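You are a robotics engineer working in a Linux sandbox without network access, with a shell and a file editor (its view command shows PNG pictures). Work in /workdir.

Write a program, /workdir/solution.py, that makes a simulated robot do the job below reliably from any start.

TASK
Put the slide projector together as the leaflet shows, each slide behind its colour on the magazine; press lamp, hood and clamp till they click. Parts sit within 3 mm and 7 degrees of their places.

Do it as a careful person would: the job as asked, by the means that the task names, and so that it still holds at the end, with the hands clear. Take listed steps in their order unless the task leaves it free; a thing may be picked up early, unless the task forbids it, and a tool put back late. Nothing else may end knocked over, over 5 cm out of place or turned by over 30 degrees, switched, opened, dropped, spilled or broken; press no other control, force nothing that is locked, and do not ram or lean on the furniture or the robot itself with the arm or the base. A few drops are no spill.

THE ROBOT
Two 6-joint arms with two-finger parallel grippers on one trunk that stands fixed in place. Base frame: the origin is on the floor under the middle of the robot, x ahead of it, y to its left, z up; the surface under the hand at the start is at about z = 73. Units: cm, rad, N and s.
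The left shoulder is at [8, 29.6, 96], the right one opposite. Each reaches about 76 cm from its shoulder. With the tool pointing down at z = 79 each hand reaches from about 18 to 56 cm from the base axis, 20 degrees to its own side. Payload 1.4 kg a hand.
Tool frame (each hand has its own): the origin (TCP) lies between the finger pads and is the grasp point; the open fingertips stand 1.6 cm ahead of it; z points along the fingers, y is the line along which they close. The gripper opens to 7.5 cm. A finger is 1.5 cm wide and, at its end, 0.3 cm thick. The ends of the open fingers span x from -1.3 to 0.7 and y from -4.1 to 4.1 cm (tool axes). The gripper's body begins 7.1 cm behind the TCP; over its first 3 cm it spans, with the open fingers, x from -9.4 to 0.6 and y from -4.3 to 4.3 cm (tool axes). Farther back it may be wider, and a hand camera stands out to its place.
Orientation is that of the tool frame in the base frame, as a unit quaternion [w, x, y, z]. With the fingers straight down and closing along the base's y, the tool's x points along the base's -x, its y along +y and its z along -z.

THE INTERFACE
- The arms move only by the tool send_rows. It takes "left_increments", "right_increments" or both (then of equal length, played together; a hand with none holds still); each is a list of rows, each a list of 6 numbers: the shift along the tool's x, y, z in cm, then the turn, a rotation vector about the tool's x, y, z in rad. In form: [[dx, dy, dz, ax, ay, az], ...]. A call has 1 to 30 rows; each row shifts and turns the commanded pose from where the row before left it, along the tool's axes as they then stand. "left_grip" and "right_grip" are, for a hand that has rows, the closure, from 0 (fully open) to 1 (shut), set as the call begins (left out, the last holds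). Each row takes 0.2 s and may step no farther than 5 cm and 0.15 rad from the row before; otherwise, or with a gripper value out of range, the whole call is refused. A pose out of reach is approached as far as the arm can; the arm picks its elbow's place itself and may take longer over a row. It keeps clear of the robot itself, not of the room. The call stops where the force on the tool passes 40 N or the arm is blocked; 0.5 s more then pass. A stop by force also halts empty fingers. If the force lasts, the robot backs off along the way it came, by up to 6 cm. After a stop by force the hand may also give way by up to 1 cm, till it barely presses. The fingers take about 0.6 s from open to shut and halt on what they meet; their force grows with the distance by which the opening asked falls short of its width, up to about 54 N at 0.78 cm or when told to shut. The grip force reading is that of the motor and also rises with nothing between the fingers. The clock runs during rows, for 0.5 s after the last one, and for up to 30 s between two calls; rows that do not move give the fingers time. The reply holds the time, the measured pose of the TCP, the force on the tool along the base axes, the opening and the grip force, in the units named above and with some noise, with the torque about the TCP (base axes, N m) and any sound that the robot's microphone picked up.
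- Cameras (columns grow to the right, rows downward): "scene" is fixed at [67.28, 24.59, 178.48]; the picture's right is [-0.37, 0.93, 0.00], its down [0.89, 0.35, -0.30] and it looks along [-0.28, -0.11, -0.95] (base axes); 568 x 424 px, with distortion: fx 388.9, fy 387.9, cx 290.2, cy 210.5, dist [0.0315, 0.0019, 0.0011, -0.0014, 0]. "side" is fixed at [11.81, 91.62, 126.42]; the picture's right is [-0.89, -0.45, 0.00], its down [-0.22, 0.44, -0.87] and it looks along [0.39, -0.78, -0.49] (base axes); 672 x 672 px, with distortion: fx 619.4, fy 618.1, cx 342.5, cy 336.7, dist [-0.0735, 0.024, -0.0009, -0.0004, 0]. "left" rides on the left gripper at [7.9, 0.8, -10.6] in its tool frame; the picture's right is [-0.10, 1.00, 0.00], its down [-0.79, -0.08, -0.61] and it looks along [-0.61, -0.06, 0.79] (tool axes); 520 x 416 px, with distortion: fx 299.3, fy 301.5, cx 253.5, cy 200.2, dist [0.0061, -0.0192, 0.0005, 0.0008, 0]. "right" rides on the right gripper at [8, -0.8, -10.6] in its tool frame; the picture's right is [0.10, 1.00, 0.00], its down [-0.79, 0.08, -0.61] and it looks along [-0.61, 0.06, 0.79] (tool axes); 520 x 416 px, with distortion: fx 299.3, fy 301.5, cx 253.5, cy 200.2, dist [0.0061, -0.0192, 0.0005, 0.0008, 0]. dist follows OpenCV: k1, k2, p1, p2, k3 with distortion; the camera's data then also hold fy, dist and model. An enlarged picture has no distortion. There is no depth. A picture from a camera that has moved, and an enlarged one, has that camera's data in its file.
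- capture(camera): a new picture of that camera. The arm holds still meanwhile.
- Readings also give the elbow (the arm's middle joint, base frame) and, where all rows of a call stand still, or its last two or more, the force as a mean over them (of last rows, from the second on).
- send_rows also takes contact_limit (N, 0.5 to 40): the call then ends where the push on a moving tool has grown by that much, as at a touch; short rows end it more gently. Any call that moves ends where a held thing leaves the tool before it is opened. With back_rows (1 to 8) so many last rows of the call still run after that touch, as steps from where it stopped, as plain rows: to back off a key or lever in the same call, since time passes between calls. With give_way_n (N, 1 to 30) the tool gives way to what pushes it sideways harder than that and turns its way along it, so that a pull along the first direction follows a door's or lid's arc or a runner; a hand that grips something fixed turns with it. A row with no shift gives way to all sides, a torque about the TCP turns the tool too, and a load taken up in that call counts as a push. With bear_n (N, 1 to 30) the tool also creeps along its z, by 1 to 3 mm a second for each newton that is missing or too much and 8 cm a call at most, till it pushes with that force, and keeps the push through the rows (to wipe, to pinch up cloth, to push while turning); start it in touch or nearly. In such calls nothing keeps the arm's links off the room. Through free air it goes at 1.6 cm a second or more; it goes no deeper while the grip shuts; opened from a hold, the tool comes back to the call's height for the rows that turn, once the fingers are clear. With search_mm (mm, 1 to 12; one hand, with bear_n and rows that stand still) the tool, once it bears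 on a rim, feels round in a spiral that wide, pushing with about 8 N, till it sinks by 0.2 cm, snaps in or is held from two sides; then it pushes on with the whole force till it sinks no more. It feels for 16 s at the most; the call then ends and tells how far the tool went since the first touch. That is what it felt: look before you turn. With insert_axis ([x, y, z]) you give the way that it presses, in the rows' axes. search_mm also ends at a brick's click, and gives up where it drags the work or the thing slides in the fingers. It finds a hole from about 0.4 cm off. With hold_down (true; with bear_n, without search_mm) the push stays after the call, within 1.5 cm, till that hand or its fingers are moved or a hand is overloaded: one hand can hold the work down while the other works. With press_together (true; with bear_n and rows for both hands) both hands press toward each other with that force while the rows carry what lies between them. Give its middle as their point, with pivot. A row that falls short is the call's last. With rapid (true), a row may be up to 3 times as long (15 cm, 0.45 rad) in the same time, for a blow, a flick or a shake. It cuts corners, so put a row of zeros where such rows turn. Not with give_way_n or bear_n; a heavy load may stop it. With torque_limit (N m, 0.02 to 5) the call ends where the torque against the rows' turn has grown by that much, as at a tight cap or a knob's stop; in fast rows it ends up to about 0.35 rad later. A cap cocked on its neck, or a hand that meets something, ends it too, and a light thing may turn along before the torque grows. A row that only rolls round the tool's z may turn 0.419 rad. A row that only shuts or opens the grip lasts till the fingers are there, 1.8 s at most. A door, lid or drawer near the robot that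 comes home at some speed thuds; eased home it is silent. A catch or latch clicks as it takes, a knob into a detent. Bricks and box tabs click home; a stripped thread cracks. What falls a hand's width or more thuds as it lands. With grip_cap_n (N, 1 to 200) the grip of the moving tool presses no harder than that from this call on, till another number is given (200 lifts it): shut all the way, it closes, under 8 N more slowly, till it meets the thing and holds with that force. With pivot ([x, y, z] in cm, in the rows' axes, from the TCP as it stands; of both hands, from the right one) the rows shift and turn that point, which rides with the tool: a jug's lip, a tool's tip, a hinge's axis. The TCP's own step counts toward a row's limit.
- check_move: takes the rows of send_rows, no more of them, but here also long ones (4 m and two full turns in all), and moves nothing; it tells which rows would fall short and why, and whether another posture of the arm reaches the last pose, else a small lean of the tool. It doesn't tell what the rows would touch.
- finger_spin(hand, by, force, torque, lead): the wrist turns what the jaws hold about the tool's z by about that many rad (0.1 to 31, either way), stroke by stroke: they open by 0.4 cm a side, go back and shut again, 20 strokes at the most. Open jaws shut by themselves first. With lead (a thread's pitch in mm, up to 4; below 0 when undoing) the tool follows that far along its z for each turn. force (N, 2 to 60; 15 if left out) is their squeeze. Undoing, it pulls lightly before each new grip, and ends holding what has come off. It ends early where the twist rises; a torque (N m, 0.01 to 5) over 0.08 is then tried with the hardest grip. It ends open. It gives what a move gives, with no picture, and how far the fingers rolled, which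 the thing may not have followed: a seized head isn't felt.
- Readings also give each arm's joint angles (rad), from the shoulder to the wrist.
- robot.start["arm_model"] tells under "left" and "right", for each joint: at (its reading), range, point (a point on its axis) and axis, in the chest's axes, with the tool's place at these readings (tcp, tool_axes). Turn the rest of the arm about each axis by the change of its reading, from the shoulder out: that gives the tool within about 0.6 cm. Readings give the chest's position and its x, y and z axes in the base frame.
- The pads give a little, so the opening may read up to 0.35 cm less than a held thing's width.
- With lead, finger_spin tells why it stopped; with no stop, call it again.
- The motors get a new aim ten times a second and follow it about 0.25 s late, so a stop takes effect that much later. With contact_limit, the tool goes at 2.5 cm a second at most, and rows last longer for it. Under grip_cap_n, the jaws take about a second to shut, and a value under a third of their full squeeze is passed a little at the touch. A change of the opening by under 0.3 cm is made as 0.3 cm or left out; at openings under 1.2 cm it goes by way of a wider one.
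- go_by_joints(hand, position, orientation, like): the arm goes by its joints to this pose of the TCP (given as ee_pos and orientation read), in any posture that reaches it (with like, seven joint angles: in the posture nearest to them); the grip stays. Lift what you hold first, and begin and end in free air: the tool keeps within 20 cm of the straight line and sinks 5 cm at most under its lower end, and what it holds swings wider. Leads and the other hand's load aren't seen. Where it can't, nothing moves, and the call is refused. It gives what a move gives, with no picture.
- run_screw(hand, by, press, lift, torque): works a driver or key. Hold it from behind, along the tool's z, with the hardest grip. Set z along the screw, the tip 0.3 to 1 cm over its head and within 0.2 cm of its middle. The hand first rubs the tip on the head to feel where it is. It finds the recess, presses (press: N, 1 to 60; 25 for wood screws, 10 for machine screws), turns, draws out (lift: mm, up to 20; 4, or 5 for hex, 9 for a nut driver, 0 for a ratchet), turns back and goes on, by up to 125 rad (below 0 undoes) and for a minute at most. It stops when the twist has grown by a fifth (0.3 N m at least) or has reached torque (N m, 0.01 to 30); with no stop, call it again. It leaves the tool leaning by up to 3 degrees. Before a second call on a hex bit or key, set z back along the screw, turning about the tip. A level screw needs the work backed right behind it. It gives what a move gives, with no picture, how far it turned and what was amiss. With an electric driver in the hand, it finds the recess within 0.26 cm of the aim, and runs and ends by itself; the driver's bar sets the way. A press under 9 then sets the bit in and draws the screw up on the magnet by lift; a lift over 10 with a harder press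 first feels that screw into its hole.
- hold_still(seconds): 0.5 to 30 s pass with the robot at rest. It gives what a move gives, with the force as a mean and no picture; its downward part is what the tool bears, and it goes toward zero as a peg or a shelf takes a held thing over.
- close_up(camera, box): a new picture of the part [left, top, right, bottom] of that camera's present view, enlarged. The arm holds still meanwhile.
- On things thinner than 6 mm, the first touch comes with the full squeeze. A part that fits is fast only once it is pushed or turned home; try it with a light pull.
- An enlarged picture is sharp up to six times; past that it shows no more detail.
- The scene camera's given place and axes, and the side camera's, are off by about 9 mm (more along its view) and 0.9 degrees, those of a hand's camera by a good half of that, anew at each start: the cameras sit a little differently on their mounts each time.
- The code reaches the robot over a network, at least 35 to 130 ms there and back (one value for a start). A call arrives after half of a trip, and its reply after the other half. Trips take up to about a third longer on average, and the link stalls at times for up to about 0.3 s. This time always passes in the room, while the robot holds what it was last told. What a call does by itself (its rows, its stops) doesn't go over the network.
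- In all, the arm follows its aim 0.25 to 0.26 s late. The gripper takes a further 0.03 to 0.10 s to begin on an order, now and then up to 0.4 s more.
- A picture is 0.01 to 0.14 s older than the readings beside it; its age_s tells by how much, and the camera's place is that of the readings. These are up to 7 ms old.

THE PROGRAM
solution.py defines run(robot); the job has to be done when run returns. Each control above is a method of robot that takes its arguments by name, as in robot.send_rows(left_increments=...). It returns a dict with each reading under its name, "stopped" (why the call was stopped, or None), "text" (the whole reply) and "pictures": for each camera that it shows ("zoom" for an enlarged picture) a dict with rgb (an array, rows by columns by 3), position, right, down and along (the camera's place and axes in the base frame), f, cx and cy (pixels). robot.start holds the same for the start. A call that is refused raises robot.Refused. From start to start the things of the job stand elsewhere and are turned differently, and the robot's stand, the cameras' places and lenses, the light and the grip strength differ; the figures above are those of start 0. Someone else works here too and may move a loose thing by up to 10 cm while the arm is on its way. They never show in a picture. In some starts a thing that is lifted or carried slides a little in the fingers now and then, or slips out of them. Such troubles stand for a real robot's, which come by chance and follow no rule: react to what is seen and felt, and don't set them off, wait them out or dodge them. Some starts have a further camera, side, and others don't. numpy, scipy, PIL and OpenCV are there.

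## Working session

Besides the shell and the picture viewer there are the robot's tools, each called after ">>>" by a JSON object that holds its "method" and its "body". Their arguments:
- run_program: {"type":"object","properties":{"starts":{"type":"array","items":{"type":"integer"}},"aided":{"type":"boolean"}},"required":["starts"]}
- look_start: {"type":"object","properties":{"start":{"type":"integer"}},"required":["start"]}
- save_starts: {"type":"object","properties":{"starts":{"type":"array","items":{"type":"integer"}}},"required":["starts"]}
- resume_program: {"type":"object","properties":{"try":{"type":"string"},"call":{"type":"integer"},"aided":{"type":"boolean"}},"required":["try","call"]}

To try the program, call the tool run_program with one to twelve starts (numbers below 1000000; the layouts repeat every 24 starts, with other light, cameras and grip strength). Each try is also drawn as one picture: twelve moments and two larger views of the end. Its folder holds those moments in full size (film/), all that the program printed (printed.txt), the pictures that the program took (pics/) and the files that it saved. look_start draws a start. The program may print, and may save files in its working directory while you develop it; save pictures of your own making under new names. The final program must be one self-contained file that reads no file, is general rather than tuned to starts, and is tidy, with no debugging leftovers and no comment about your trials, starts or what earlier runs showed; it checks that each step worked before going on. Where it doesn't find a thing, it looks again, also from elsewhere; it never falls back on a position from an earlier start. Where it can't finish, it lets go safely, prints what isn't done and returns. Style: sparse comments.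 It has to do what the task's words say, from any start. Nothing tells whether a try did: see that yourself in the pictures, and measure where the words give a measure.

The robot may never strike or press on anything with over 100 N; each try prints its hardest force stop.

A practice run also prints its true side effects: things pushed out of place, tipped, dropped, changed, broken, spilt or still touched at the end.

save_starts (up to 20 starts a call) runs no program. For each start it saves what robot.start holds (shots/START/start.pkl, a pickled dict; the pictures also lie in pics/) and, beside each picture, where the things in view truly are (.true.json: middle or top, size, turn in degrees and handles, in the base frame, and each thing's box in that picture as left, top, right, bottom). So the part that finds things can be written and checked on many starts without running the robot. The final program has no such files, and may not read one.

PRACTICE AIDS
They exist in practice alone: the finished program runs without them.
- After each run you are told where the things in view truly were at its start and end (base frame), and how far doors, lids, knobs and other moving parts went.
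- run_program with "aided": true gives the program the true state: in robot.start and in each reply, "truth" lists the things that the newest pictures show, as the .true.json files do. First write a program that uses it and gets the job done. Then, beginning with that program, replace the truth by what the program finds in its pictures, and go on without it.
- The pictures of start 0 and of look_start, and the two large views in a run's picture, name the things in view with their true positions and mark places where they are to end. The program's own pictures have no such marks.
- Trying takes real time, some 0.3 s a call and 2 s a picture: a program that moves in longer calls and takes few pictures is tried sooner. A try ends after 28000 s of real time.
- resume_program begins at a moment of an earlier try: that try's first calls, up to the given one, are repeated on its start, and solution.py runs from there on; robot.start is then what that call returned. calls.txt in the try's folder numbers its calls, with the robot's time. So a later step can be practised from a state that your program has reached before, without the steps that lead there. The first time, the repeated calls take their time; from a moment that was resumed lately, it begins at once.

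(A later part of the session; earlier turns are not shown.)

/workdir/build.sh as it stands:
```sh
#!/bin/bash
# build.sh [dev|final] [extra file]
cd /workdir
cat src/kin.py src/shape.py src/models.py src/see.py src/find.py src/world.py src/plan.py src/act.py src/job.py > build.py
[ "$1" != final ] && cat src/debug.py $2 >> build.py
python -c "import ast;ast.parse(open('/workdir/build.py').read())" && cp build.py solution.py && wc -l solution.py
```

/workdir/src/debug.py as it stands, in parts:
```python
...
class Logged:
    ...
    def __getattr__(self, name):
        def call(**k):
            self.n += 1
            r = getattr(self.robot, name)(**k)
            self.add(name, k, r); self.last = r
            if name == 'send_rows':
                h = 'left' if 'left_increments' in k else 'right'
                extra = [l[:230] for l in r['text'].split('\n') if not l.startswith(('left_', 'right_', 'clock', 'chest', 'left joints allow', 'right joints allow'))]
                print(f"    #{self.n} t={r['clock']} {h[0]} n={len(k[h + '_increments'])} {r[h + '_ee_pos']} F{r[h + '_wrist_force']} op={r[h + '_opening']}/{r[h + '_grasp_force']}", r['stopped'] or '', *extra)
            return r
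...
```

>>> {"method": "run_program", "body": {"starts": [15,2,8,0]}}

```text
start 15: the program ran to its end; ended at 60 s after 25 calls; force stops 0; side effects: none; picture: runs/018_start15/film.png
truly, at the start (base frame, cm): slide projector middle [44.5, 6.0, 77.8], turned -90.0 degrees; lamp mirror middle [34.0, 40.2, 76.3], turned -88.0 degrees; condenser middle [47.5, 34.8, 76.3], turned -9.0 degrees; heat filter middle [34.6, 25.2, 76.3], turned -88.0 degrees; condenser middle [42.4, 39.4, 76.3], turned -147.0 degrees; projection lens middle [53.5, -11.8, 75.7], turned -37.0 degrees; slide magazine middle [44.0, -23.3, 75.1], turned -90.0 degrees; green slide middle [34.0, -23.0, 76.3], turned -90.0 degrees; red slide middle [34.0, -14.0, 76.3], turned -90.0 degrees; white slide middle [34.0, -32.0, 76.3], turned -90.0 degrees; blue slide middle [34.0, -26.0, 76.3], turned -90.0 degrees; yellow slide middle [34.0, -20.0, 76.3], turned -90.0 degrees; purple slide middle [34.0, -29.0, 76.3], turned -90.0 degrees; orange slide middle [34.0, -17.0, 76.3], turned -90.0 degrees; projector lamp middle [40.8, 25.7, 74.9], turned 81.0 degrees; lamp hood middle [62.2, 36.2, 77.9], turned 41.0 degrees
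truly, at the end (base frame, cm): slide projector middle [44.5, 6.0, 77.8], turned -90.0 degrees; lamp mirror middle [34.0, 40.2, 76.3], turned -88.0 degrees; condenser middle [47.5, 34.8, 76.3], turned -9.0 degrees; heat filter middle [34.6, 25.2, 76.3], turned -88.0 degrees; condenser middle [42.4, 39.4, 76.3], turned -147.0 degrees; projection lens middle [53.5, -11.8, 75.7], turned -37.0 degrees; slide magazine middle [44.0, -23.3, 75.1], turned -90.0 degrees; green slide middle [34.0, -23.0, 76.3], turned -90.0 degrees; red slide middle [34.0, -14.0, 76.3], turned -90.0 degrees; white slide middle [34.0, -32.0, 76.3], turned -90.0 degrees; blue slide middle [34.0, -26.0, 76.3], turned -90.0 degrees; yellow slide middle [34.0, -20.0, 76.3], turned -90.0 degrees; purple slide middle [34.0, -29.0, 76.3], turned -90.0 degrees; orange slide middle [34.0, -17.0, 76.3], turned -90.0 degrees; projector lamp middle [40.8, 25.7, 74.9], turned 81.0 degrees; lamp hood middle [62.2, 36.2, 77.9], turned 41.0 degrees
Not done: lamp, mirror, condenser 1, condenser 2, filter, hood, lens, clamp, magazine, red, orange, yellow, green, blue, purple, white
, 'fit_part', lambda self, name: f' == {name} (call {LOG.n}, t={LOG.last["clock"]})') |                                                                               ~~~~~~~~^^^^^^^^^ | KeyError: 'clock' | 
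cpu 17 calls 25

start 2: the program ran to its end; ended at 57 s after 25 calls; force stops 0; side effects: none; picture: runs/018_start2/film.png
truly, at the start (base frame, cm): slide projector middle [46.5, -2.1, 77.8], turned -92.0 degrees; lamp mirror middle [33.0, 31.9, 76.3], turned -89.0 degrees; condenser middle [44.6, 26.5, 76.3], turned 40.0 degrees; heat filter middle [33.4, 16.9, 76.3], turned -89.0 degrees; condenser middle [39.4, 22.8, 76.3], turned -172.0 degrees; projection lens middle [53.8, -29.6, 76.3], turned -94.0 degrees; slide magazine middle [43.5, -33.1, 75.1], turned -94.0 degrees; green slide middle [33.6, -32.0, 76.3], turned -94.0 degrees; red slide middle [34.3, -23.0, 76.3], turned -94.0 degrees; white slide middle [32.9, -41.0, 76.3], turned -94.0 degrees; blue slide middle [33.4, -35.0, 76.3], turned -94.0 degrees; yellow slide middle [33.8, -29.0, 76.3], turned -94.0 degrees; purple slide middle [33.1, -38.0, 76.3], turned -94.0 degrees; orange slide middle [34.1, -26.0, 76.3], turned -94.0 degrees; projector lamp middle [30.0, 4.7, 74.1], turned -95.0 degrees; lamp hood middle [57.6, 25.6, 78.1], turned 0.0 degrees
truly, at the end (base frame, cm): slide projector middle [46.5, -2.1, 77.8], turned -92.0 degrees; lamp mirror middle [33.0, 31.9, 76.3], turned -89.0 degrees; condenser middle [44.6, 26.5, 76.3], turned 40.0 degrees; heat filter middle [33.4, 16.9, 76.3], turned -89.0 degrees; condenser middle [39.4, 22.8, 76.3], turned -172.0 degrees; projection lens middle [53.8, -29.6, 76.3], turned -94.0 degrees; slide magazine middle [43.5, -33.1, 75.1], turned -94.0 degrees; green slide middle [33.6, -32.0, 76.3], turned -94.0 degrees; red slide middle [34.3, -23.0, 76.3], turned -94.0 degrees; white slide middle [32.9, -41.0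, 76.3], turned -94.0 degrees; blue slide middle [33.4, -35.0, 76.3], turned -94.0 degrees; yellow slide middle [33.8, -29.0, 76.3], turned -94.0 degrees; purple slide middle [33.1, -38.0, 76.3], turned -94.0 degrees; orange slide middle [34.1, -26.0, 76.3], turned -94.0 degrees; projector lamp middle [30.0, 4.7, 74.1], turned -95.0 degrees; lamp hood middle [57.6, 25.6, 78.1], turned 0.0 degrees
Not done: lamp, mirror, condenser 1, condenser 2, filter, hood, lens, clamp, magazine, red, orange, yellow, green, blue, purple, white
, 'fit_part', lambda self, name: f' == {name} (call {LOG.n}, t={LOG.last["clock"]})') |                                                                               ~~~~~~~~^^^^^^^^^ | KeyError: 'clock' | 
cpu 13 calls 25

start 8: the program ran to its end; ended at 58 s after 27 calls; force stops 0; side effects: none; picture: runs/018_start8/film.png
truly, at the start (base frame, cm): slide projector middle [47.2, -3.9, 77.8], turned -93.0 degrees; lamp mirror middle [34.1, 33.7, 76.3], turned -89.0 degrees; condenser middle [33.1, 28.8, 76.3], turned 153.0 degrees; heat filter middle [34.3, 18.7, 76.3], turned -89.0 degrees; condenser middle [42.8, 26.6, 76.3], turned -166.0 degrees; projection lens middle [63.3, -22.3, 75.2], turned -88.0 degrees; slide magazine middle [45.0, -32.3, 75.1], turned -88.0 degrees; green slide middle [35.0, -32.3, 76.3], turned -88.0 degrees; red slide middle [34.7, -23.3, 76.3], turned -88.0 degrees; white slide middle [35.3, -41.3, 76.3], turned -88.0 degrees; blue slide middle [35.1, -35.3, 76.3], turned -88.0 degrees; yellow slide middle [34.9, -29.3, 76.3], turned -88.0 degrees; purple slide middle [35.2, -38.3, 76.3], turned -88.0 degrees; orange slide middle [34.8, -26.3, 76.3], turned -88.0 degrees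; projector lamp middle [36.3, 13.7, 74.4], turned 19.0 degrees; lamp hood middle [58.2, 27.0, 78.1], turned 156.0 degrees
truly, at the end (base frame, cm): slide projector middle [47.2, -3.9, 77.8], turned -93.0 degrees; lamp mirror middle [34.1, 33.7, 76.3], turned -89.0 degrees; condenser middle [33.1, 28.8, 76.3], turned 153.0 degrees; heat filter middle [34.3, 18.7, 76.3], turned -89.0 degrees; condenser middle [42.8, 26.6, 76.3], turned -166.0 degrees; projection lens middle [63.3, -22.3, 75.2], turned -88.0 degrees; slide magazine middle [45.0, -32.3, 75.1], turned -88.0 degrees; green slide middle [35.0, -32.3, 76.3], turned -88.0 degrees; red slide middle [34.7, -23.3, 76.3], turned -88.0 degrees; white slide middle [35.3, -41.3, 76.3], turned -88.0 degrees; blue slide middle [35.1, -35.3, 76.3], turned -88.0 degrees; yellow slide middle [34.9, -29.3, 76.3], turned -88.0 degrees; purple slide middle [35.2, -38.3, 76.3], turned -88.0 degrees; orange slide middle [34.8, -26.3, 76.3], turned -88.0 degrees; projector lamp middle [36.3, 13.7, 74.4], turned 19.0 degrees; lamp hood middle [58.2, 27.0, 78.1], turned 156.0 degrees
Not done: lamp, mirror, condenser 1, condenser 2, filter, hood, lens, clamp, magazine, red, orange, yellow, green, blue, purple, white
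, 'fit_part', lambda self, name: f' == {name} (call {LOG.n}, t={LOG.last["clock"]})') |                                                                               ~~~~~~~~^^^^^^^^^ | KeyError: 'clock' | 
cpu 18 calls 27

start 0: the program ran to its end; ended at 56 s after 28 calls; force stops 0; side effects: none; picture: runs/018_start0/film.png
truly, at the start (base frame, cm): slide projector middle [50.6, 14.5, 77.8], turned -94.0 degrees; lamp mirror middle [39.3, 53.4, 76.3], turned -93.0 degrees; condenser middle [49.9, 51.7, 76.3], turned 49.0 degrees; heat filter middle [38.6, 38.4, 76.3], turned -93.0 degrees; condenser middle [44.2, 51.8, 76.3], turned 1.0 degrees; projection lens middle [57.4, -8.5, 76.3], turned -91.0 degrees; slide magazine middle [47.4, -12.6, 75.1], turned -91.0 degrees; green slide middle [37.4, -12.2, 76.3], turned -91.0 degrees; red slide middle [37.5, -3.2, 76.3], turned -91.0 degrees; white slide middle [37.3, -21.2, 76.3], turned -91.0 degrees; blue slide middle [37.4, -15.2, 76.3], turned -91.0 degrees; yellow slide middle [37.5, -9.2, 76.3], turned -91.0 degrees; purple slide middle [37.4, -18.2, 76.3], turned -91.0 degrees; orange slide middle [37.5, -6.2, 76.3], turned -91.0 degrees; projector lamp middle [61.5, 29.6, 74.1], turned 106.0 degrees; lamp hood middle [58.4, 47.9, 78.1], turned -93.0 degrees
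truly, at the end (base frame, cm): slide projector middle [50.6, 14.5, 77.8], turned -94.0 degrees; lamp mirror middle [39.3, 53.4, 76.3], turned -93.0 degrees; condenser middle [49.9, 51.7, 76.3], turned 49.0 degrees; heat filter middle [38.6, 38.4, 76.3], turned -93.0 degrees; condenser middle [44.2, 51.8, 76.3], turned 1.0 degrees; projection lens middle [57.4, -8.5, 76.3], turned -91.0 degrees; slide magazine middle [47.4, -12.6, 75.1], turned -91.0 degrees; green slide middle [37.4, -12.2, 76.3], turned -91.0 degrees; red slide middle [37.5, -3.2, 76.3], turned -91.0 degrees; white slide middle [37.3, -21.2, 76.3], turned -91.0 degrees; blue slide middle [37.4, -15.2, 76.3], turned -91.0 degrees; yellow slide middle [37.5, -9.2, 76.3], turned -91.0 degrees; purple slide middle [37.4, -18.2, 76.3], turned -91.0 degrees; orange slide middle [37.5, -6.2, 76.3], turned -91.0 degrees; projector lamp middle [61.5, 29.6, 74.1], turned 106.0 degrees; lamp hood middle [58.4, 47.9, 78.1], turned -93.0 degrees
Not done: lamp, mirror, condenser 1, condenser 2, filter, hood, lens, clamp, magazine, red, orange, yellow, green, blue, purple, white
, 'fit_part', lambda self, name: f' == {name} (call {LOG.n}, t={LOG.last["clock"]})') |                                                                               ~~~~~~~~^^^^^^^^^ | KeyError: 'clock' | 
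cpu 16 calls 28
```

```bash
cd /workdir && sed -i "s/self.add(name, k, r); self.last = r/self.add(name, k, r); self.last = r if 'clock' in r else self.last/" src/debug.py && ./build.sh && cat runs/018_start15/trace.txt | cut -c1-260 | head -50
```

```text
2392 solution.py
    #1 t=4.2 l n=18 [12.92, 55.96, 101.99] F[-0.4, -0.2, 0.3] op=7.5/0.0 
    #2 t=8.3 r n=17 [13.05, -56.17, 101.95] F[0.6, 0.2, 1.0] op=7.5/0.0 
  stock @9
 found missing []
    #11 t=26.7 l n=19 [34.29, 12.62, 94.35] F[1.3, -0.8, 0.4] op=7.5/0.1 
    @12 l   projector 0.58/900/c1 d=1.71,2.2;   slide tra 0.52/82/c7 d=0.78,1.1;   magazine 0.66/208/c6 d=1.03,1.6;   optics tr 0.75/150/c4 d=0.24,0.5;   lens 0.74/90/c0 d=0.08,0.4;
    #13 t=30.5 l n=13 [44.03, 20.48, 91.82] F[-1.0, 0.9, 0.2] op=7.5/0.1 
    @14 l   projector 0.61/900/c1 d=0.23,0.6;   slide tra 0.62/201/c3 d=0.30,0.4;   magazine 0.62/169/c15 d=0.64,1.4;
    #15 t=37.2 l n=23 [37.94, 23.92, 90.39] F[-1.8, -0.6, -0.9] op=7.5/0.1 
    @16 l   optics tr 0.67/537/c1 d=0.14,0.4;   projector 0.56/337/c0 d=0.05,0.1;   hood 0.66/95/c1 d=0.21,0.3;   condenser 0.77/103/c2 d=0.08,1.7;   condenser 0.73/82/c0 d=0.09,0.7;   lamp 0.62/84/c0 d=0.07,1.0;
    #18 t=43.0 r n=23 [34.0, -2.53, 92.06] F[-0.6, -0.3, 0.0] op=7.5/0.1 
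    @19 r   projector 0.50/900/c3 d=1.43,5.8;   optics tr 0.50/129/c1 d=0.19,0.4;   hood 0.65/104/c0 d=0.02,0.1;   lens 0.62/82/c1 d=0.11,0.7;
    #20 t=46.0 r n=10 [43.04, -7.29, 92.71] F[0.6, 0.0, 0.1] op=7.5/0.1 
    @21 r   projector 0.52/863/c2 d=0.70,0.3;   optics tr 0.51/182/c0 d=0.09,0.2;   condenser 0.63/56/c0 d=0.06,0.2;   condenser 0.62/43/c0 d=0.01,0.1;   lamp? 0.42/45/c0 d=0.00,0.0;
    #22 t=51.0 r n=20 [38.33, -17.3, 92.95] F[3.3, 1.2, -0.3] op=7.5/0.1 
    @23 r   slide tra 0.65/472/c0 d=0.13,0.3;   magazine 0.56/742/c3 d=0.17,0.6;   projector 0.58/71/c0 d=0.06,0.0;   lens 0.53/104/c0 d=0.04,0.3;   clamp? 0.43/66/c3 d=0.00,0.0;
  finish (call 23)
    #24 t=55.2 l n=16 [13.7, 56.29, 102.01] F[0.6, 0.7, 0.6] op=7.5/0.1 
    #25 t=59.7 r n=19 [12.65, -57.05, 101.88] F[0.4, 0.2, 0.2] op=7.5/0.0 
Not done: lamp, mirror, condenser 1, condenser 2, filter, hood, lens, clamp, magazine, red, orange, yellow, green, blue, purple, white
Traceback (most recent call last):
  File "solution.py", line 2387, in run
    _run(LOG)
    ~~~~^^^^^
  File "solution.py", line 2280, in run
    job.assemble()
    ~~~~~~~~~~~~^^
  File "solution.py", line 2251, in assemble
    self.fit_part(name)
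    ~~~~~~~~~~~~~^^^^^^
  File "solution.py", line 2324, in wrapper
    text = show(self, *a, **k)
  File "solution.py", line 2375, in <lambda>
    traced(Job, 'fit_part', lambda self, name: f' == {name} (call {LOG.n}, t={LOG.last["clock"]})')
                                                                              ~~~~~~~~^^^^^^^^^
KeyError: 'clock'

cpu 17 calls 25
```

>>> {"method": "run_program", "body": {"starts": [15,2]}}

```text
start 15: the program ran to its end; ended at 1894 s after 692 calls; force stops 0; side effects: none; picture: runs/019_start15/film.png
truly, at the start (base frame, cm): slide projector middle [44.5, 6.0, 77.8], turned -90.0 degrees; lamp mirror middle [34.0, 40.2, 76.3], turned -88.0 degrees; condenser middle [47.5, 34.8, 76.3], turned -9.0 degrees; heat filter middle [34.6, 25.2, 76.3], turned -88.0 degrees; condenser middle [42.4, 39.4, 76.3], turned -147.0 degrees; projection lens middle [53.5, -11.8, 75.7], turned -37.0 degrees; slide magazine middle [44.0, -23.3, 75.1], turned -90.0 degrees; green slide middle [34.0, -23.0, 76.3], turned -90.0 degrees; red slide middle [34.0, -14.0, 76.3], turned -90.0 degrees; white slide middle [34.0, -32.0, 76.3], turned -90.0 degrees; blue slide middle [34.0, -26.0, 76.3], turned -90.0 degrees; yellow slide middle [34.0, -20.0, 76.3], turned -90.0 degrees; purple slide middle [34.0, -29.0, 76.3], turned -90.0 degrees; orange slide middle [34.0, -17.0, 76.3], turned -90.0 degrees; projector lamp middle [40.8, 25.7, 74.9], turned 81.0 degrees; lamp hood middle [62.2, 36.2, 77.9], turned 41.0 degrees
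truly, at the end (base frame, cm): slide projector middle [44.5, 6.0, 77.8], turned -90.0 degrees; lamp mirror middle [48.5, 17.0, 79.3], turned -90.0 degrees; condenser middle [48.5, 11.0, 79.3], turned -90.0 degrees; heat filter middle [48.5, 8.8, 79.3], turned -90.0 degrees; condenser middle [48.5, 6.6, 79.3], turned -90.0 degrees; projection lens middle [53.5, -11.8, 75.7], turned -37.0 degrees; slide magazine middle [44.0, -23.3, 75.1], turned -90.0 degrees; green slide middle [34.0, -23.0, 76.3], turned -90.0 degrees; red slide middle [34.0, -14.0, 76.3], turned -90.0 degrees; white slide middle [34.0, -32.0, 76.3], turned -90.0 degrees; blue slide middle [34.0, -26.0, 76.3], turned -90.0 degrees; yellow slide middle [34.0, -20.0, 76.3], turned -90.0 degrees; purple slide middle [34.0, -29.0, 76.3], turned -90.0 degrees; orange slide middle [34.0, -17.0, 76.3], turned -90.0 degrees; projector lamp middle [48.5, 14.1, 79.0], turned -153.0 degrees; lamp hood middle [48.5, 11.8, 80.3], turned -90.0 degrees
there is no way to take the lens
found missing []
there is no way to take the lens
found missing []
there is no way to take the lens
found missing []
there is no way to take the lens
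found missing []
the lens could not be fitted
Not done: lens, clamp, magazine, red, orange, yellow, green, blue, purple, white
cpu 167 calls 692

start 2: the program ran to its end; ended at 1456 s after 668 calls; force stops 0; side effects: none; picture: runs/019_start2/film.png
truly, at the start (base frame, cm): slide projector middle [46.5, -2.1, 77.8], turned -92.0 degrees; lamp mirror middle [33.0, 31.9, 76.3], turned -89.0 degrees; condenser middle [44.6, 26.5, 76.3], turned 40.0 degrees; heat filter middle [33.4, 16.9, 76.3], turned -89.0 degrees; condenser middle [39.4, 22.8, 76.3], turned -172.0 degrees; projection lens middle [53.8, -29.6, 76.3], turned -94.0 degrees; slide magazine middle [43.5, -33.1, 75.1], turned -94.0 degrees; green slide middle [33.6, -32.0, 76.3], turned -94.0 degrees; red slide middle [34.3, -23.0, 76.3], turned -94.0 degrees; white slide middle [32.9, -41.0, 76.3], turned -94.0 degrees; blue slide middle [33.4, -35.0, 76.3], turned -94.0 degrees; yellow slide middle [33.8, -29.0, 76.3], turned -94.0 degrees; purple slide middle [33.1, -38.0, 76.3], turned -94.0 degrees; orange slide middle [34.1, -26.0, 76.3], turned -94.0 degrees; projector lamp middle [30.0, 4.7, 74.1], turned -95.0 degrees; lamp hood middle [57.6, 25.6, 78.1], turned 0.0 degrees
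truly, at the end (base frame, cm): slide projector middle [46.5, -2.1, 77.8], turned -92.0 degrees; lamp mirror middle [51.0, 8.7, 79.3], turned -93.0 degrees; condenser middle [50.5, -1.7, 79.3], turned 87.0 degrees; heat filter middle [50.6, 0.5, 79.3], turned -93.0 degrees; condenser middle [50.7, 2.7, 79.3], turned -93.0 degrees; projection lens middle [50.2, -11.3, 79.3], turned -92.0 degrees; slide magazine middle [43.5, -33.1, 75.1], turned -94.0 degrees; green slide middle [33.6, -32.0, 76.3], turned -94.0 degrees; red slide middle [34.3, -23.0, 76.3], turned -94.0 degrees; white slide middle [32.9, -41.0, 76.3], turned -94.0 degrees; blue slide middle [33.4, -35.0, 76.3], turned -94.0 degrees; yellow slide middle [33.8, -29.0, 76.3], turned -94.0 degrees; purple slide middle [33.1, -38.0, 76.3], turned -94.0 degrees; orange slide middle [34.1, -26.0, 76.3], turned -94.0 degrees; projector lamp middle [50.9, 5.8, 79.0], turned 81.0 degrees; lamp hood middle [50.8, 3.5, 80.3], turned -93.0 degrees
the lamp cannot be set down as it lies in the fingers
found condenser 2[50.2 -9.6 78.2] missing []
the condenser 2 is not where it was
found condenser 2[43.7 27.  76.3] missing []
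there is no way to take the clamp
found missing []
there is no way to take the clamp
found missing []
the clamp could not be fitted
Not done: clamp, magazine, red, orange, yellow, green, blue, purple, white
cpu 130 calls 668
```

```bash
cd /workdir && grep -v '^    ' runs/019_start15/trace.txt | cut -c1-200 | head -120
```

```text
  stock @9
 found missing []
 == lamp (call 23, t=49.8)
  in_seat False [14.02 -4.26 91.06] [-19.28  -0.81   1.89]
  approach (call 23)
  plan_pick L g=96 w=2.20 cost=4.53 skew=0 tilts 1>0 via [30.5 18.6 74.1] up [-1.  0.  0.] 3.2s
  plan_pick L g=96 w=2.20 cost=4.04 skew=0 tilts 1>0 via [30.5 18.6 74.1] up [-1.  0.  0.] 1.6s
  close_on (call 25)
  plan_place L g=0 w=2.11 cost=4.02 skew=0 tilts 0>1 via [37.5 13.4 77.1] up [-1.  0.  0.] 1.2s
  set_in (call 32)
  post_witness (call 33)
  open_and_leave (call 41)
  in_seat False [ 9.61 -1.98 90.35] [-6.8  -7.05  4.15]
  approach (call 45)
  plan_pick L g=136 w=2.20 cost=1.11 skew=0 tilts 30>60  0.6s
  plan_pick L g=136 w=2.20 cost=0.62 skew=0 tilts 31>60  0.6s
  close_on (call 47)
  plan_place L g=0 w=2.11 cost=0.95 skew=0 tilts 0>61  0.3s
  set_in (call 54)
  post_witness (call 55)
  open_and_leave (call 80)
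  in_seat True [0.03 0.1  0.66] [-8.04  4.    3.2 ]
  press
  clicked True
  in_seat True [ 0.08 -0.02  2.57] [-7.88  3.98  3.09]
 == mirror (call 102, t=219.5)
  in_seat False [27.49 -3.05  2.31] [-34.31 -10.56   3.2 ]
  approach (call 102)
  plan_pick L g=216 w=0.60 cost=0.13 skew=0 tilts 0>0  0.2s
  plan_pick L g=216 w=0.60 cost=-0.37 skew=0 tilts 1>0  0.1s
  close_on (call 104)
  plan_place L g=0 w=0.53 cost=0.00 skew=0 tilts 0>0  0.1s
  set_in (call 111)
  post_witness (call 112)
  open_and_leave (call 120)
  in_seat True [ 0.03 -0.03  0.95] [-11.03   3.99   6.27]
 == condenser 1 (call 126, t=262.5)
  in_seat False [23.91 -3.03 80.78] [-28.88   3.03   3.22]
  approach (call 126)
  plan_pick L g=482 w=5.00 cost=0.30 skew=0 tilts 8>7  0.3s
  plan_pick L g=482 w=5.00 cost=-0.20 skew=0 tilts 8>7  0.3s
  close_on (call 128)
  plan_place L g=0 w=4.93 cost=0.14 skew=0 tilts 0>7  0.3s
  set_in (call 135)
  post_witness (call 136)
  open_and_leave (call 144)
  in_seat True [0.1  0.01 2.09] [-4.95  3.91  6.31]
 == condenser 2 (call 150, t=306.8)
  in_seat False [33.44 -2.91 57.07] [-33.46  -2.13   3.28]
  approach (call 150)
  plan_pick L g=146 w=0.78 cost=0.27 skew=0 tilts 7>8  0.3s
  plan_pick L g=146 w=0.78 cost=-0.23 skew=0 tilts 7>8  0.3s
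  close_on (call 152)
  plan_place L g=0 w=0.71 cost=0.10 skew=0 tilts 0>7  0.3s
  set_in (call 159)
  post_witness (call 160)
  open_and_leave (call 170)
  in_seat True [ 0.01 -0.04  0.74] [-0.61  3.99  6.26]
 == filter (call 176, t=355.7)
  in_seat False [21.61 -3.03  2.32] [-19.29  -9.95   3.22]
  approach (call 176)
  plan_pick L g=218 w=0.40 cost=0.12 skew=0 tilts 8>8  0.4s
  plan_pick L g=218 w=0.40 cost=-0.38 skew=0 tilts 8>8  0.4s
  close_on (call 178)
  plan_place L g=0 w=0.34 cost=0.00 skew=0 tilts 0>8  0.4s
  set_in (call 185)
  post_witness (call 186)
  open_and_leave (call 194)
  in_seat True [ 0.04 -0.    0.18] [-2.82  3.97  6.3 ]
 == hood (call 200, t=398.2)
  in_seat False [ 28.18  -2.3  130.59] [-30.24  17.44   0.64]
  approach (call 200)
  plan_pick L g=10 w=2.90 cost=1.13 skew=0 tilts 26>30  0.0s
  plan_pick L g=10 w=2.90 cost=0.63 skew=0 tilts 26>30  0.0s
  close_on (call 202)
  plan_place L g=0 w=2.94 cost=0.33 skew=0 tilts 0>30  0.0s
  set_in (call 209)
  post_witness (call 210)
  open_and_leave (call 228)
  in_seat True [0.04 0.21 0.29] [-5.74  4.03  3.21]
  press
  clicked True
  in_seat True [0.08 0.16 0.24] [-5.77  3.99  3.16]
 == lens (call 249, t=496.4)
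  in_seat False [10.2  -3.68 53.39] [17.9   8.96  2.64]
  approach (call 249)
  plan_pick L g=142 w=3.82 cost=1.56 skew=0 tilts 39>30  0.3s
  plan_pick L g=142 w=3.82 cost=1.05 skew=0 tilts 39>30  0.3s
  plan_pick L g=142 w=3.82 cost=0.56 skew=0 tilts 39>30  0.3s
  plan_pick L g=142 w=3.82 cost=0.06 skew=0 tilts 39>30  0.3s
  plan_pick L g=142 w=3.82 cost=-0.44 skew=0 tilts 39>30  0.3s
  plan_pick L g=142 w=3.82 cost=-0.94 skew=0 tilts 39>30  0.3s
there is no way to take the lens
  stock @277
  *slide tra 0.73/389/c0 d=0.03,0.0
  *optics tr 0.67/429/c2 d=0.01,0.0
  *projector 0.51/701/c0 d=0.01,0.0
found missing []
  in_seat False [10.17 -3.64 53.62] [17.85  8.99  2.67]
  approach (call 277)
  plan_pick L g=142 w=3.82 cost=1.56 skew=0 tilts 39>30  0.3s
  plan_pick L g=142 w=3.82 cost=1.06 skew=0 tilts 39>30  0.3s
  plan_pick L g=142 w=3.82 cost=0.56 skew=0 tilts 39>30  0.3s
  plan_pick L g=142 w=3.82 cost=0.06 skew=0 tilts 39>30  0.3s
  plan_pick L g=142 w=3.82 cost=-0.44 skew=0 tilts 39>30  0.3s
  plan_pick L g=142 w=3.82 cost=-0.93 skew=0 tilts 39>30  0.4s
there is no way to take the lens
  stock @304
  *slide tra 0.75/449/c0 d=0.02,0.0
  *optics tr 0.67/417/c1 d=0.00,0.0
  *projector 0.51/698/c0 d=0.01,0.0
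found missing []
  in_seat False [10.18 -3.67 53.57] [17.84  9.02  2.65]
  approach (call 304)
  plan_pick L g=142 w=3.82 cost=1.57 skew=0 tilts 39>30  0.4s
  plan_pick L g=142 w=3.82 cost=1.06 skew=0 tilts 39>30  0.4s
  plan_pick L g=142 w=3.82 cost=0.57 skew=0 tilts 39>30  0.4s
  plan_pick L g=142 w=3.82 cost=0.07 skew=0 tilts 39>30  0.3s
  plan_pick L g=142 w=3.82 cost=-0.43 skew=0 tilts 39>30  0.4s
  plan_pick L g=142 w=3.82 cost=-0.94 skew=0 tilts 39>30  0.3s
```

```bash
cd /workdir && grep -v '^    ' runs/019_start2/trace.txt | grep -v '^  \(approach\|close_on\|set_in\|post_w\|open_and\|\*\)' | cut -c1-200 | head -100
```

```text
  stock @9
 found missing []
 == lamp (call 23, t=47.6)
  in_seat False [21.   -5.02 90.52] [ -6.   -13.92   1.13]
  plan_pick L g=96 w=2.20 cost=3.86 skew=0 tilts 1>0 via [30.5  8.6 74.1] up [-1.  0.  0.] 3.6s
  plan_pick L g=96 w=2.20 cost=3.52 skew=0 tilts 0>0 via [30.5  6.6 74.1] up [-1.  0.  0.] 1.8s
  plan_place L g=0 w=2.09 cost=3.93 skew=0 tilts 0>0 via [30.5  6.6 74.1] up [-1.  0.  0.] 1.7s
  in_seat False [21.25 -5.05 89.74] [ -8.   -15.65   1.06]
  plan_pick L g=105 w=2.20 cost=1.40 skew=0 tilts 30>60  0.5s
  plan_pick L g=105 w=2.20 cost=0.73 skew=0 tilts 30>60  0.5s
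  plan_place L g=0 w=2.13 cost=0.99 skew=0 tilts 0>62  0.3s
the lamp cannot be set down as it lies in the fingers
  stock @111
found condenser 2[50.2 -9.6 78.2] missing []
  plan_place L g=0 w=2.13 cost=1.10 skew=0 tilts 0>66  0.3s
  in_seat True [0.02 0.09 0.31] [-8.11  4.    3.19]
  press
  clicked True
  in_seat True [ 0.05 -0.05  0.9 ] [-8.08  3.92  3.05]
 == mirror (call 142, t=318.1)
  in_seat False [29.45 -2.94  3.84] [-33.49 -15.01   3.34]
  plan_pick L g=218 w=0.60 cost=0.15 skew=0 tilts 8>8  0.1s
  plan_pick L g=218 w=0.60 cost=-0.35 skew=0 tilts 8>8  0.1s
  plan_place L g=0 w=0.53 cost=0.00 skew=0 tilts 0>7  0.1s
  in_seat True [0.01 0.01 0.57] [-11.01   3.99   6.31]
 == condenser 1 (call 167, t=366.0)
  in_seat False [23.08 -3.07 79.15] [-24.61  -8.15   3.19]
  plan_pick L g=145 w=0.78 cost=0.34 skew=0 tilts 15>15  0.2s
  plan_pick L g=145 w=0.78 cost=-0.16 skew=0 tilts 15>15  0.3s
  plan_place L g=0 w=0.72 cost=0.16 skew=0 tilts 0>15  0.2s
  in_seat True [ 0.01 -0.06  0.69] [-5.01  3.99  6.24]
 == condenser 2 (call 193, t=417.7)
  in_seat False [ 8.39 -1.22 39.6 ] [7.77 4.63 5.1 ]
  plan_pick R g=2009 w=5.00 cost=1.66 skew=0 tilts 10>30  0.2s
the condenser 2 is not where it was
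  stock @204
found condenser 2[43.7 27.  76.3] missing []
  in_seat False [28.88 -2.99 48.4 ] [-28.6   -3.03   3.24]
  plan_pick L g=143 w=0.78 cost=0.35 skew=0 tilts 22>22  0.2s
  plan_pick L g=143 w=0.78 cost=-0.15 skew=0 tilts 22>22  0.2s
  plan_place L g=0 w=0.72 cost=0.14 skew=0 tilts 0>23  0.2s
  in_seat True [ 0.03 -0.05  0.53] [-0.62  3.98  6.25]
 == filter (call 229, t=492.4)
  in_seat False [23.94 -3.08  3.67] [-18.62 -13.97   3.16]
  plan_pick L g=220 w=0.40 cost=0.18 skew=0 tilts 15>15  0.3s
  plan_pick L g=220 w=0.40 cost=-0.32 skew=0 tilts 15>15  0.3s
  plan_place L g=0 w=0.34 cost=0.09 skew=0 tilts 0>14  0.3s
  in_seat True [ 0.02 -0.01  0.73] [-2.8   3.98  6.29]
 == hood (call 254, t=539.1)
  in_seat False [23.37 -2.13 92.26] [-28.29   9.88   0.8 ]
  plan_pick L g=12 w=2.90 cost=0.87 skew=0 tilts 22>22  0.0s
  plan_pick L g=12 w=2.90 cost=0.37 skew=0 tilts 22>22  0.0s
  plan_place L g=0 w=2.96 cost=0.27 skew=0 tilts 0>22  0.0s
  in_seat True [0.02 0.23 0.48] [-5.74  3.99  3.23]
  press
  clicked True
  in_seat True [0.07 0.21 0.34] [-5.75  3.96  3.2 ]
 == lens (call 304, t=643.1)
  in_seat False [18.71 -2.82  2.13] [27.19  8.32  3.55]
  plan_pick R g=149 w=3.82 cost=0.63 skew=0 tilts 23>23  0.4s
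  plan_pick R g=149 w=3.82 cost=0.17 skew=0 tilts 22>23  0.4s
  plan_place R g=0 w=3.69 cost=0.05 skew=0 tilts 0>22  0.2s
  in_seat True [0.01 0.01 0.15] [8.97 4.01 6.31]
 == clamp (call 331, t=701.9)
  in_seat False [ 33.62  -5.06 111.27] [41.92  4.3   2.13]
  plan_pick R g=300 w=5.38 cost=1.08 skew=0 tilts 47>45  0.1s
  plan_pick R g=300 w=5.38 cost=0.45 skew=0 tilts 40>45  0.1s
  plan_pick R g=300 w=5.38 cost=-0.05 skew=0 tilts 40>45  0.1s
  plan_pick R g=300 w=5.38 cost=-0.55 skew=0 tilts 40>45  0.1s
  plan_pick R g=300 w=5.38 cost=-1.05 skew=0 tilts 40>45  0.1s
  plan_pick R g=300 w=5.38 cost=-1.55 skew=0 tilts 40>45  0.1s
there is no way to take the clamp
  stock @353
found missing []
  in_seat False [ 33.88  -5.7  112.57] [42.14  4.49  1.29]
  plan_pick R g=300 w=5.38 cost=0.95 skew=0 tilts 40>45  0.1s
  plan_pick R g=300 w=5.38 cost=0.45 skew=0 tilts 40>45  0.1s
  plan_pick R g=300 w=5.38 cost=-0.05 skew=0 tilts 40>45  0.1s
  plan_pick R g=300 w=5.38 cost=-0.55 skew=0 tilts 40>45  0.1s
  plan_pick R g=300 w=5.38 cost=-1.08 skew=0 tilts 38>45  0.1s
  plan_pick R g=300 w=5.38 cost=-1.58 skew=0 tilts 38>45  0.1s
there is no way to take the clamp
  stock @374
found missing []
  in_seat False [ 33.83  -5.68 111.43] [42.1   4.71  1.23]
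  plan_pick R g=302 w=5.38 cost=0.91 skew=0 tilts 45>38  0.1s
  plan_pick R g=302 w=5.38 cost=0.42 skew=0 tilts 45>38  0.1s
  plan_pick R g=302 w=5.38 cost=-0.08 skew=0 tilts 45>38  0.1s
  plan_pick R g=302 w=5.38 cost=-0.57 skew=0 tilts 46>38  0.1s
  plan_pick R g=302 w=5.38 cost=-1.07 skew=0 tilts 46>38  0.1s
  plan_pick R g=302 w=5.38 cost=-1.57 skew=0 tilts 46>38  0.1s
there is no way to take the clamp
  stock @395
found missing []
  in_seat False [ 33.66  -5.43 111.52] [41.92  4.6   1.5 ]
  plan_pick R g=302 w=5.38 cost=0.93 skew=0 tilts 46>38  0.1s
  plan_pick R g=302 w=5.38 cost=0.43 skew=0 tilts 46>38  0.1s
  plan_pick R g=302 w=5.38 cost=-0.07 skew=0 tilts 46>38  0.1s
  plan_pick R g=302 w=5.38 cost=-0.57 skew=0 tilts 46>38  0.1s
  plan_pick R g=302 w=5.38 cost=-1.07 skew=0 tilts 46>38  0.1s
```

```bash
cd /workdir && awk '/== lens/{f=1} f' runs/019_start15/trace.txt | head -32 | cut -c1-250; echo; awk '/== clamp/{f=1} f' runs/019_start2/trace.txt | head -22 | cut -c1-250
```

```text
 == lens (call 249, t=496.4)
  in_seat False [10.2  -3.68 53.39] [17.9   8.96  2.64]
  approach (call 249)
  plan_pick L g=142 w=3.82 cost=1.56 skew=0 tilts 39>30  0.3s
    #250 t=502.1 l n=20 [51.62, -10.23, 86.63] F[-2.0, 2.1, -0.4] op=4.71/0.1 
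    #251 t=508.8 l n=30 [14.07, 55.57, 101.86] F[-0.4, -0.7, 0.6] op=4.71/0.0 
    #252 t=511.4 r n=10 [44.61, -14.08, 92.75] F[-0.7, 0.6, -0.4] op=7.5/0.2 
    @253 r   slide tra 0.60/314/c2 d=0.23,0.5;   projector 0.61/217/c1 d=0.11,0.1;  *lens 0.62/234/c1 d=0.07,0.3
  plan_pick L g=142 w=3.82 cost=1.05 skew=0 tilts 39>30  0.3s
    #254 t=516.9 r n=21 [12.72, -57.39, 102.11] F[0.1, -1.4, 0.9] op=7.5/0.0 
    #255 t=523.5 l n=30 [51.72, -10.23, 86.85] F[0.3, 0.1, -0.1] op=4.71/0.0 
    #256 t=526.4 l n=11 [32.74, -1.85, 97.82] F[0.3, -0.4, 0.4] op=7.5/0.0 
    @257 l   slide tra 0.57/430/c4 d=0.34,0.3;   projector 0.68/370/c4 d=0.17,0.1;   magazine 0.58/86/c1 d=0.08,0.4;  *lens 0.67/289/c1 d=0.04,0.4
  plan_pick L g=142 w=3.82 cost=0.56 skew=0 tilts 39>30  0.3s
    #258 t=529.9 l n=11 [51.6, -10.34, 86.76] F[-1.1, 1.2, -0.5] op=4.71/0.0 
    #259 t=532.8 l n=11 [32.66, -1.96, 97.72] F[-0.2, -1.0, 0.8] op=7.5/0.0 
    @260 l   slide tra 0.57/433/c4 d=0.29,0.3;   projector 0.68/372/c3 d=0.13,0.1;   magazine 0.57/85/c1 d=0.04,0.1;  *lens 0.67/290/c0 d=0.02,0.1
  plan_pick L g=142 w=3.82 cost=0.06 skew=0 tilts 39>30  0.3s
    #261 t=536.3 l n=11 [51.58, -10.36, 86.79] F[0.0, 0.5, 1.1] op=4.71/0.1 
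    #262 t=543.0 l n=30 [13.97, 55.67, 101.77] F[0.1, 1.3, 1.0] op=4.71/0.1 
    #263 t=548.5 r n=24 [49.81, -7.41, 83.34] F[-2.1, -1.4, 0.4] op=7.5/0.2 
    @264 r   slide tra 0.44/436/c3 d=0.38,0.1;   projector 0.70/306/c3 d=0.13,0.0;  *lens 0.60/320/c1 d=0.02,0.2
  plan_pick L g=142 w=3.82 cost=-0.44 skew=0 tilts 39>30  0.3s
    #265 t=554.7 r n=24 [12.81, -57.68, 101.78] F[0.5, -0.9, -0.2] op=7.5/0.0 
    #266 t=561.3 l n=30 [51.69, -10.19, 86.8] F[-1.3, 0.5, 0.2] op=4.71/0.2 
    #267 t=568.0 l n=30 [14.0, 55.58, 101.79] F[-0.2, 1.2, -0.5] op=4.71/0.1 
    #268 t=572.9 r n=21 [44.57, -14.12, 92.41] F[0.0, -0.9, -0.3] op=7.5/0.1 
    @269 r   slide tra 0.59/311/c1 d=0.04,0.2;   projector 0.60/210/c0 d=0.04,0.0;  *lens 0.61/263/c0 d=0.02,0.0
  plan_pick L g=142 w=3.82 cost=-0.94 skew=0 tilts 39>30  0.3s
there is no way to take the lens
    #270 t=578.3 r n=21 [12.9, -57.47, 101.96] F[-0.2, -0.8, 1.0] op=7.5/0.0 
  stock @277

 == clamp (call 331, t=701.9)
  in_seat False [ 33.62  -5.06 111.27] [41.92  4.3   2.13]
  approach (call 331)
  plan_pick R g=300 w=5.38 cost=1.08 skew=0 tilts 47>45  0.1s
    #332 t=707.2 r n=17 [43.93, -45.43, 86.09] F[0.5, -0.6, 0.3] op=6.31/0.1 
    #333 t=711.7 r n=19 [49.2, -40.65, 83.81] F[-0.2, -0.2, 0.3] op=7.49/0.1 
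    @334 r   magazine 0.73/252/c1 d=0.12,0.1;   slide tra 0.87/94/c3 d=0.10,0.4;  *clamp 0.58/228/c3 d=0.90,9.2
  plan_pick R g=300 w=5.38 cost=0.45 skew=0 tilts 40>45  0.1s
    #335 t=716.7 r n=19 [44.47, -45.02, 85.8] F[0.6, 0.3, -0.3] op=6.19/0.1 
    #336 t=721.2 r n=19 [49.47, -40.94, 83.11] F[-0.6, -0.3, 0.2] op=7.49/0.1 
    @337 r   magazine 0.72/257/c1 d=0.04,0.1;   slide tra 0.86/95/c1 d=0.06,0.3;  *clamp 0.58/253/c0 d=0.02,0.1
  plan_pick R g=300 w=5.38 cost=-0.05 skew=0 tilts 40>45  0.1s
    #338 t=726.1 r n=19 [44.35, -45.06, 85.84] F[0.7, 0.5, -0.3] op=6.23/0.1 
    #339 t=730.6 r n=19 [49.45, -40.95, 83.13] F[-0.4, 1.1, 0.0] op=7.49/0.0 
    @340 r   magazine 0.72/248/c0 d=0.02,0.1;   slide tra 0.87/96/c1 d=0.05,0.2;  *clamp 0.56/255/c0 d=0.01,0.0
  plan_pick R g=300 w=5.38 cost=-0.55 skew=0 tilts 40>45  0.1s
    #341 t=735.5 r n=19 [44.37, -45.04, 85.83] F[0.5, -0.6, -0.3] op=6.19/0.0 
    #342 t=740.0 r n=19 [49.43, -40.98, 83.02] F[-1.2, -0.4, 0.1] op=7.49/0.0 
    @343 r   magazine 0.72/255/c0 d=0.01,0.1;   slide tra 0.86/95/c1 d=0.04,0.1;  *clamp 0.55/257/c0 d=0.00,0.0
  plan_pick R g=300 w=5.38 cost=-1.05 skew=0 tilts 40>45  0.1s
    #344 t=744.9 r n=19 [44.47, -45.13, 85.84] F[2.2, -0.8, 0.0] op=6.19/0.2 
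    #345 t=749.4 r n=19 [49.44, -40.99, 82.95] F[-3.5, 1.9, 0.1] op=7.49/0.1 
```

```bash
cd /workdir && awk '/set_in \(call 54\)/{f=1} f' runs/019_start15/trace.txt | head -52 | cut -c1-220
```

```text
  set_in (call 54)
    #55 t=130.1 l n=23 [47.84, 14.12, 87.48] F[-1.0, 0.7, 0.1] op=2.11/26.3 
  post_witness (call 55)
    @56 r   projector 0.52/900/c0 d=0.04,0.1;   hood 0.72/493/c1 d=0.06,0.1;   optics tr 0.54/196/c1 d=0.01,0.1;   condenser 0.73/75/c2 d=0.07,0.1;   condenser 0.71/62/c1 d=0.09,0.6;  *lamp 0.67/29/c1 d=0.10,0.7
    @57 l   projector 0.59/210/c1 d=0.28,0.5;   hood 0.77/97/c2 d=0.06,0.2;  *lamp 0.69/145/c0 d=0.02,0.2
    #58 t=132.5 l n=6 [47.83, 13.87, 82.12] F[-0.5, 0.3, 0.4] op=2.11/26.2 
    #59 t=136.1 l n=15 [47.78, 13.84, 80.85] F[-0.3, 0.3, 0.1] op=2.11/26.3 
    @60 r   projector 0.51/795/c0 d=0.01,0.0;   hood 0.73/448/c0 d=0.04,0.0;   optics tr 0.50/91/c0 d=0.01,0.0;  *lamp 0.60/65/c1 d=0.09,0.2
    @61 l   projector 0.67/710/c1 d=0.10,0.2;   hood 0.71/88/c1 d=0.02,0.1;  *lamp 0.76/123/c1 d=0.02,0.2
    #62 t=140.3 l n=14 [47.72, 13.91, 80.83] F[0.0, -0.2, 0.6] op=2.11/26.6 
    #63 t=143.7 l n=14 [47.86, 13.86, 80.84] F[0.6, -0.2, -0.5] op=2.11/26.4 
    #64 t=147.3 l n=15 [47.89, 13.81, 80.14] F[-5.7, -0.1, 5.7] op=2.11/26.2 
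    feel left [0.03 0.02 1.16]
    #65 t=149.1 l n=6 [47.93, 13.77, 80.11] F[-7.2, 0.9, 7.2] op=2.11/25.6 
    feel left [ 0.07 -0.02  1.43]
    #66 t=153.3 l n=18 [47.84, 13.82, 80.9] F[0.3, -1.8, -0.6] op=2.11/26.3 
    @67 r   projector 0.51/797/c0 d=0.01,0.0;   hood 0.73/443/c0 d=0.03,0.0;   optics tr 0.50/91/c0 d=0.01,0.0;  *lamp 0.69/58/c1 d=0.11,1.9
    @68 l   projector 0.67/688/c0 d=0.04,0.0;   hood 0.71/89/c1 d=0.04,0.1;  *lamp 0.73/125/c3 d=0.13,1.8
    #69 t=157.8 l n=16 [47.93, 13.81, 80.1] F[-6.3, 0.1, 7.1] op=2.11/26.6 
    feel left [0.06 0.03 1.15]
    #70 t=159.6 l n=6 [47.97, 13.79, 80.11] F[-6.4, -0.5, 7.4] op=2.11/26.2 
    feel left [0.1  0.01 1.46]
    #71 t=163.8 l n=18 [47.99, 13.88, 80.96] F[-0.4, -0.2, -0.4] op=2.11/26.3 
    @72 r   projector 0.52/810/c0 d=0.01,0.0;   hood 0.74/450/c0 d=0.03,0.0;   optics tr 0.50/96/c0 d=0.01,0.0;  *lamp 0.65/62/c1 d=0.07,0.3
    @73 l   projector 0.68/681/c0 d=0.05,0.1;   hood 0.71/90/c0 d=0.02,0.0;  *lamp 0.72/121/c1 d=0.02,0.5
    #74 t=168.0 l n=15 [48.03, 13.81, 80.14] F[-6.3, -0.4, 4.7] op=2.11/25.8 
    feel left [0.02 0.02 1.15]
    #75 t=169.8 l n=6 [48.09, 13.81, 80.1] F[-6.4, 1.0, 8.4] op=2.11/26.5 
    feel left [0.08 0.02 1.42]
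    #76 t=174.1 l n=18 [47.69, 13.91, 80.83] F[-0.3, 0.0, 0.2] op=2.11/26.6 
    @77 r   projector 0.53/801/c0 d=0.02,0.0;   hood 0.73/440/c0 d=0.02,0.0;   optics tr 0.50/93/c0 d=0.01,0.0;  *lamp 0.66/58/c0 d=0.14,0.3
    @78 l   projector 0.67/697/c1 d=0.13,0.2;   hood 0.73/86/c1 d=0.04,0.1;  *lamp 0.67/115/c2 d=0.02,0.4
    #79 t=178.1 l n=14 [47.81, 13.87, 80.88] F[-0.4, 0.0, -0.6] op=2.11/25.4 
    #80 t=181.9 l n=16 [47.99, 13.77, 79.22] F[0.0, 0.1, 0.0] op=2.11/26.5 
    feel left [ 0.22 -0.05  0.27]
  open_and_leave (call 80)
    #81 t=182.8 l n=1 [48.05, 13.83, 79.25] F[-0.6, 0.7, -0.3] op=2.11/26.0 
    #82 t=184.0 l n=2 [48.03, 13.8, 79.23] F[0.0, 0.6, 0.0] op=2.82/0.1 
    #83 t=187.5 l n=14 [47.33, 13.5, 80.88] F[0.3, 0.5, 0.1] op=2.82/0.1 
    #84 t=189.3 l n=6 [45.59, 13.09, 86.37] F[0.1, 0.1, -0.2] op=2.82/0.0 
    @85 r   projector 0.51/825/c0 d=0.01,0.0;   hood 0.72/288/c0 d=0.02,0.0;   optics tr 0.47/179/c2 d=0.03,0.1;  *lamp 0.61/91/c1 d=0.15,1.4
    #86 t=194.0 l n=18 [46.45, 17.11, 87.66] F[0.1, 0.3, 0.4] op=7.5/0.0 
    @87 l   projector 0.61/900/c1 d=0.20,0.2;  *lamp 0.67/81/c2 d=0.06,0.8
  in_seat True [0.03 0.1  0.66] [-8.04  4.    3.2 ]
  press
    #88 t=199.8 l n=24 [48.67, 14.17, 85.86] F[0.2, -0.5, 0.4] op=2.98/0.0 
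    @89 l   projector 0.59/900/c0 d=0.07,0.1;   optics tr 0.59/207/c1 d=0.03,0.0;  *lamp 0.71/70/c1 d=0.02,0.2
    #90 t=203.7 l n=15 [48.58, 14.26, 84.42] F[-1.6, -0.3, 0.5] op=0.0/9.3 
    @91 l   projector 0.62/900/c2 d=0.12,0.1;   optics tr 0.58/286/c1 d=0.04,0.1;  *lamp 0.72/68/c0 d=0.28,4.0
    #92 t=207.4 l n=14 [48.56, 14.19, 84.07] F[1.2, -0.4, 0.1] op=0.0/9.6 
    #93 t=210.0 l n=10 [48.66, 14.13, 83.68] F[0.9, 0.0, 2.9] op=0.0/9.3 
    #94 t=211.3 l n=3 [48.6, 14.28, 83.6] F[0.8, -0.7, 4.5] op=0.0/10.1 
```

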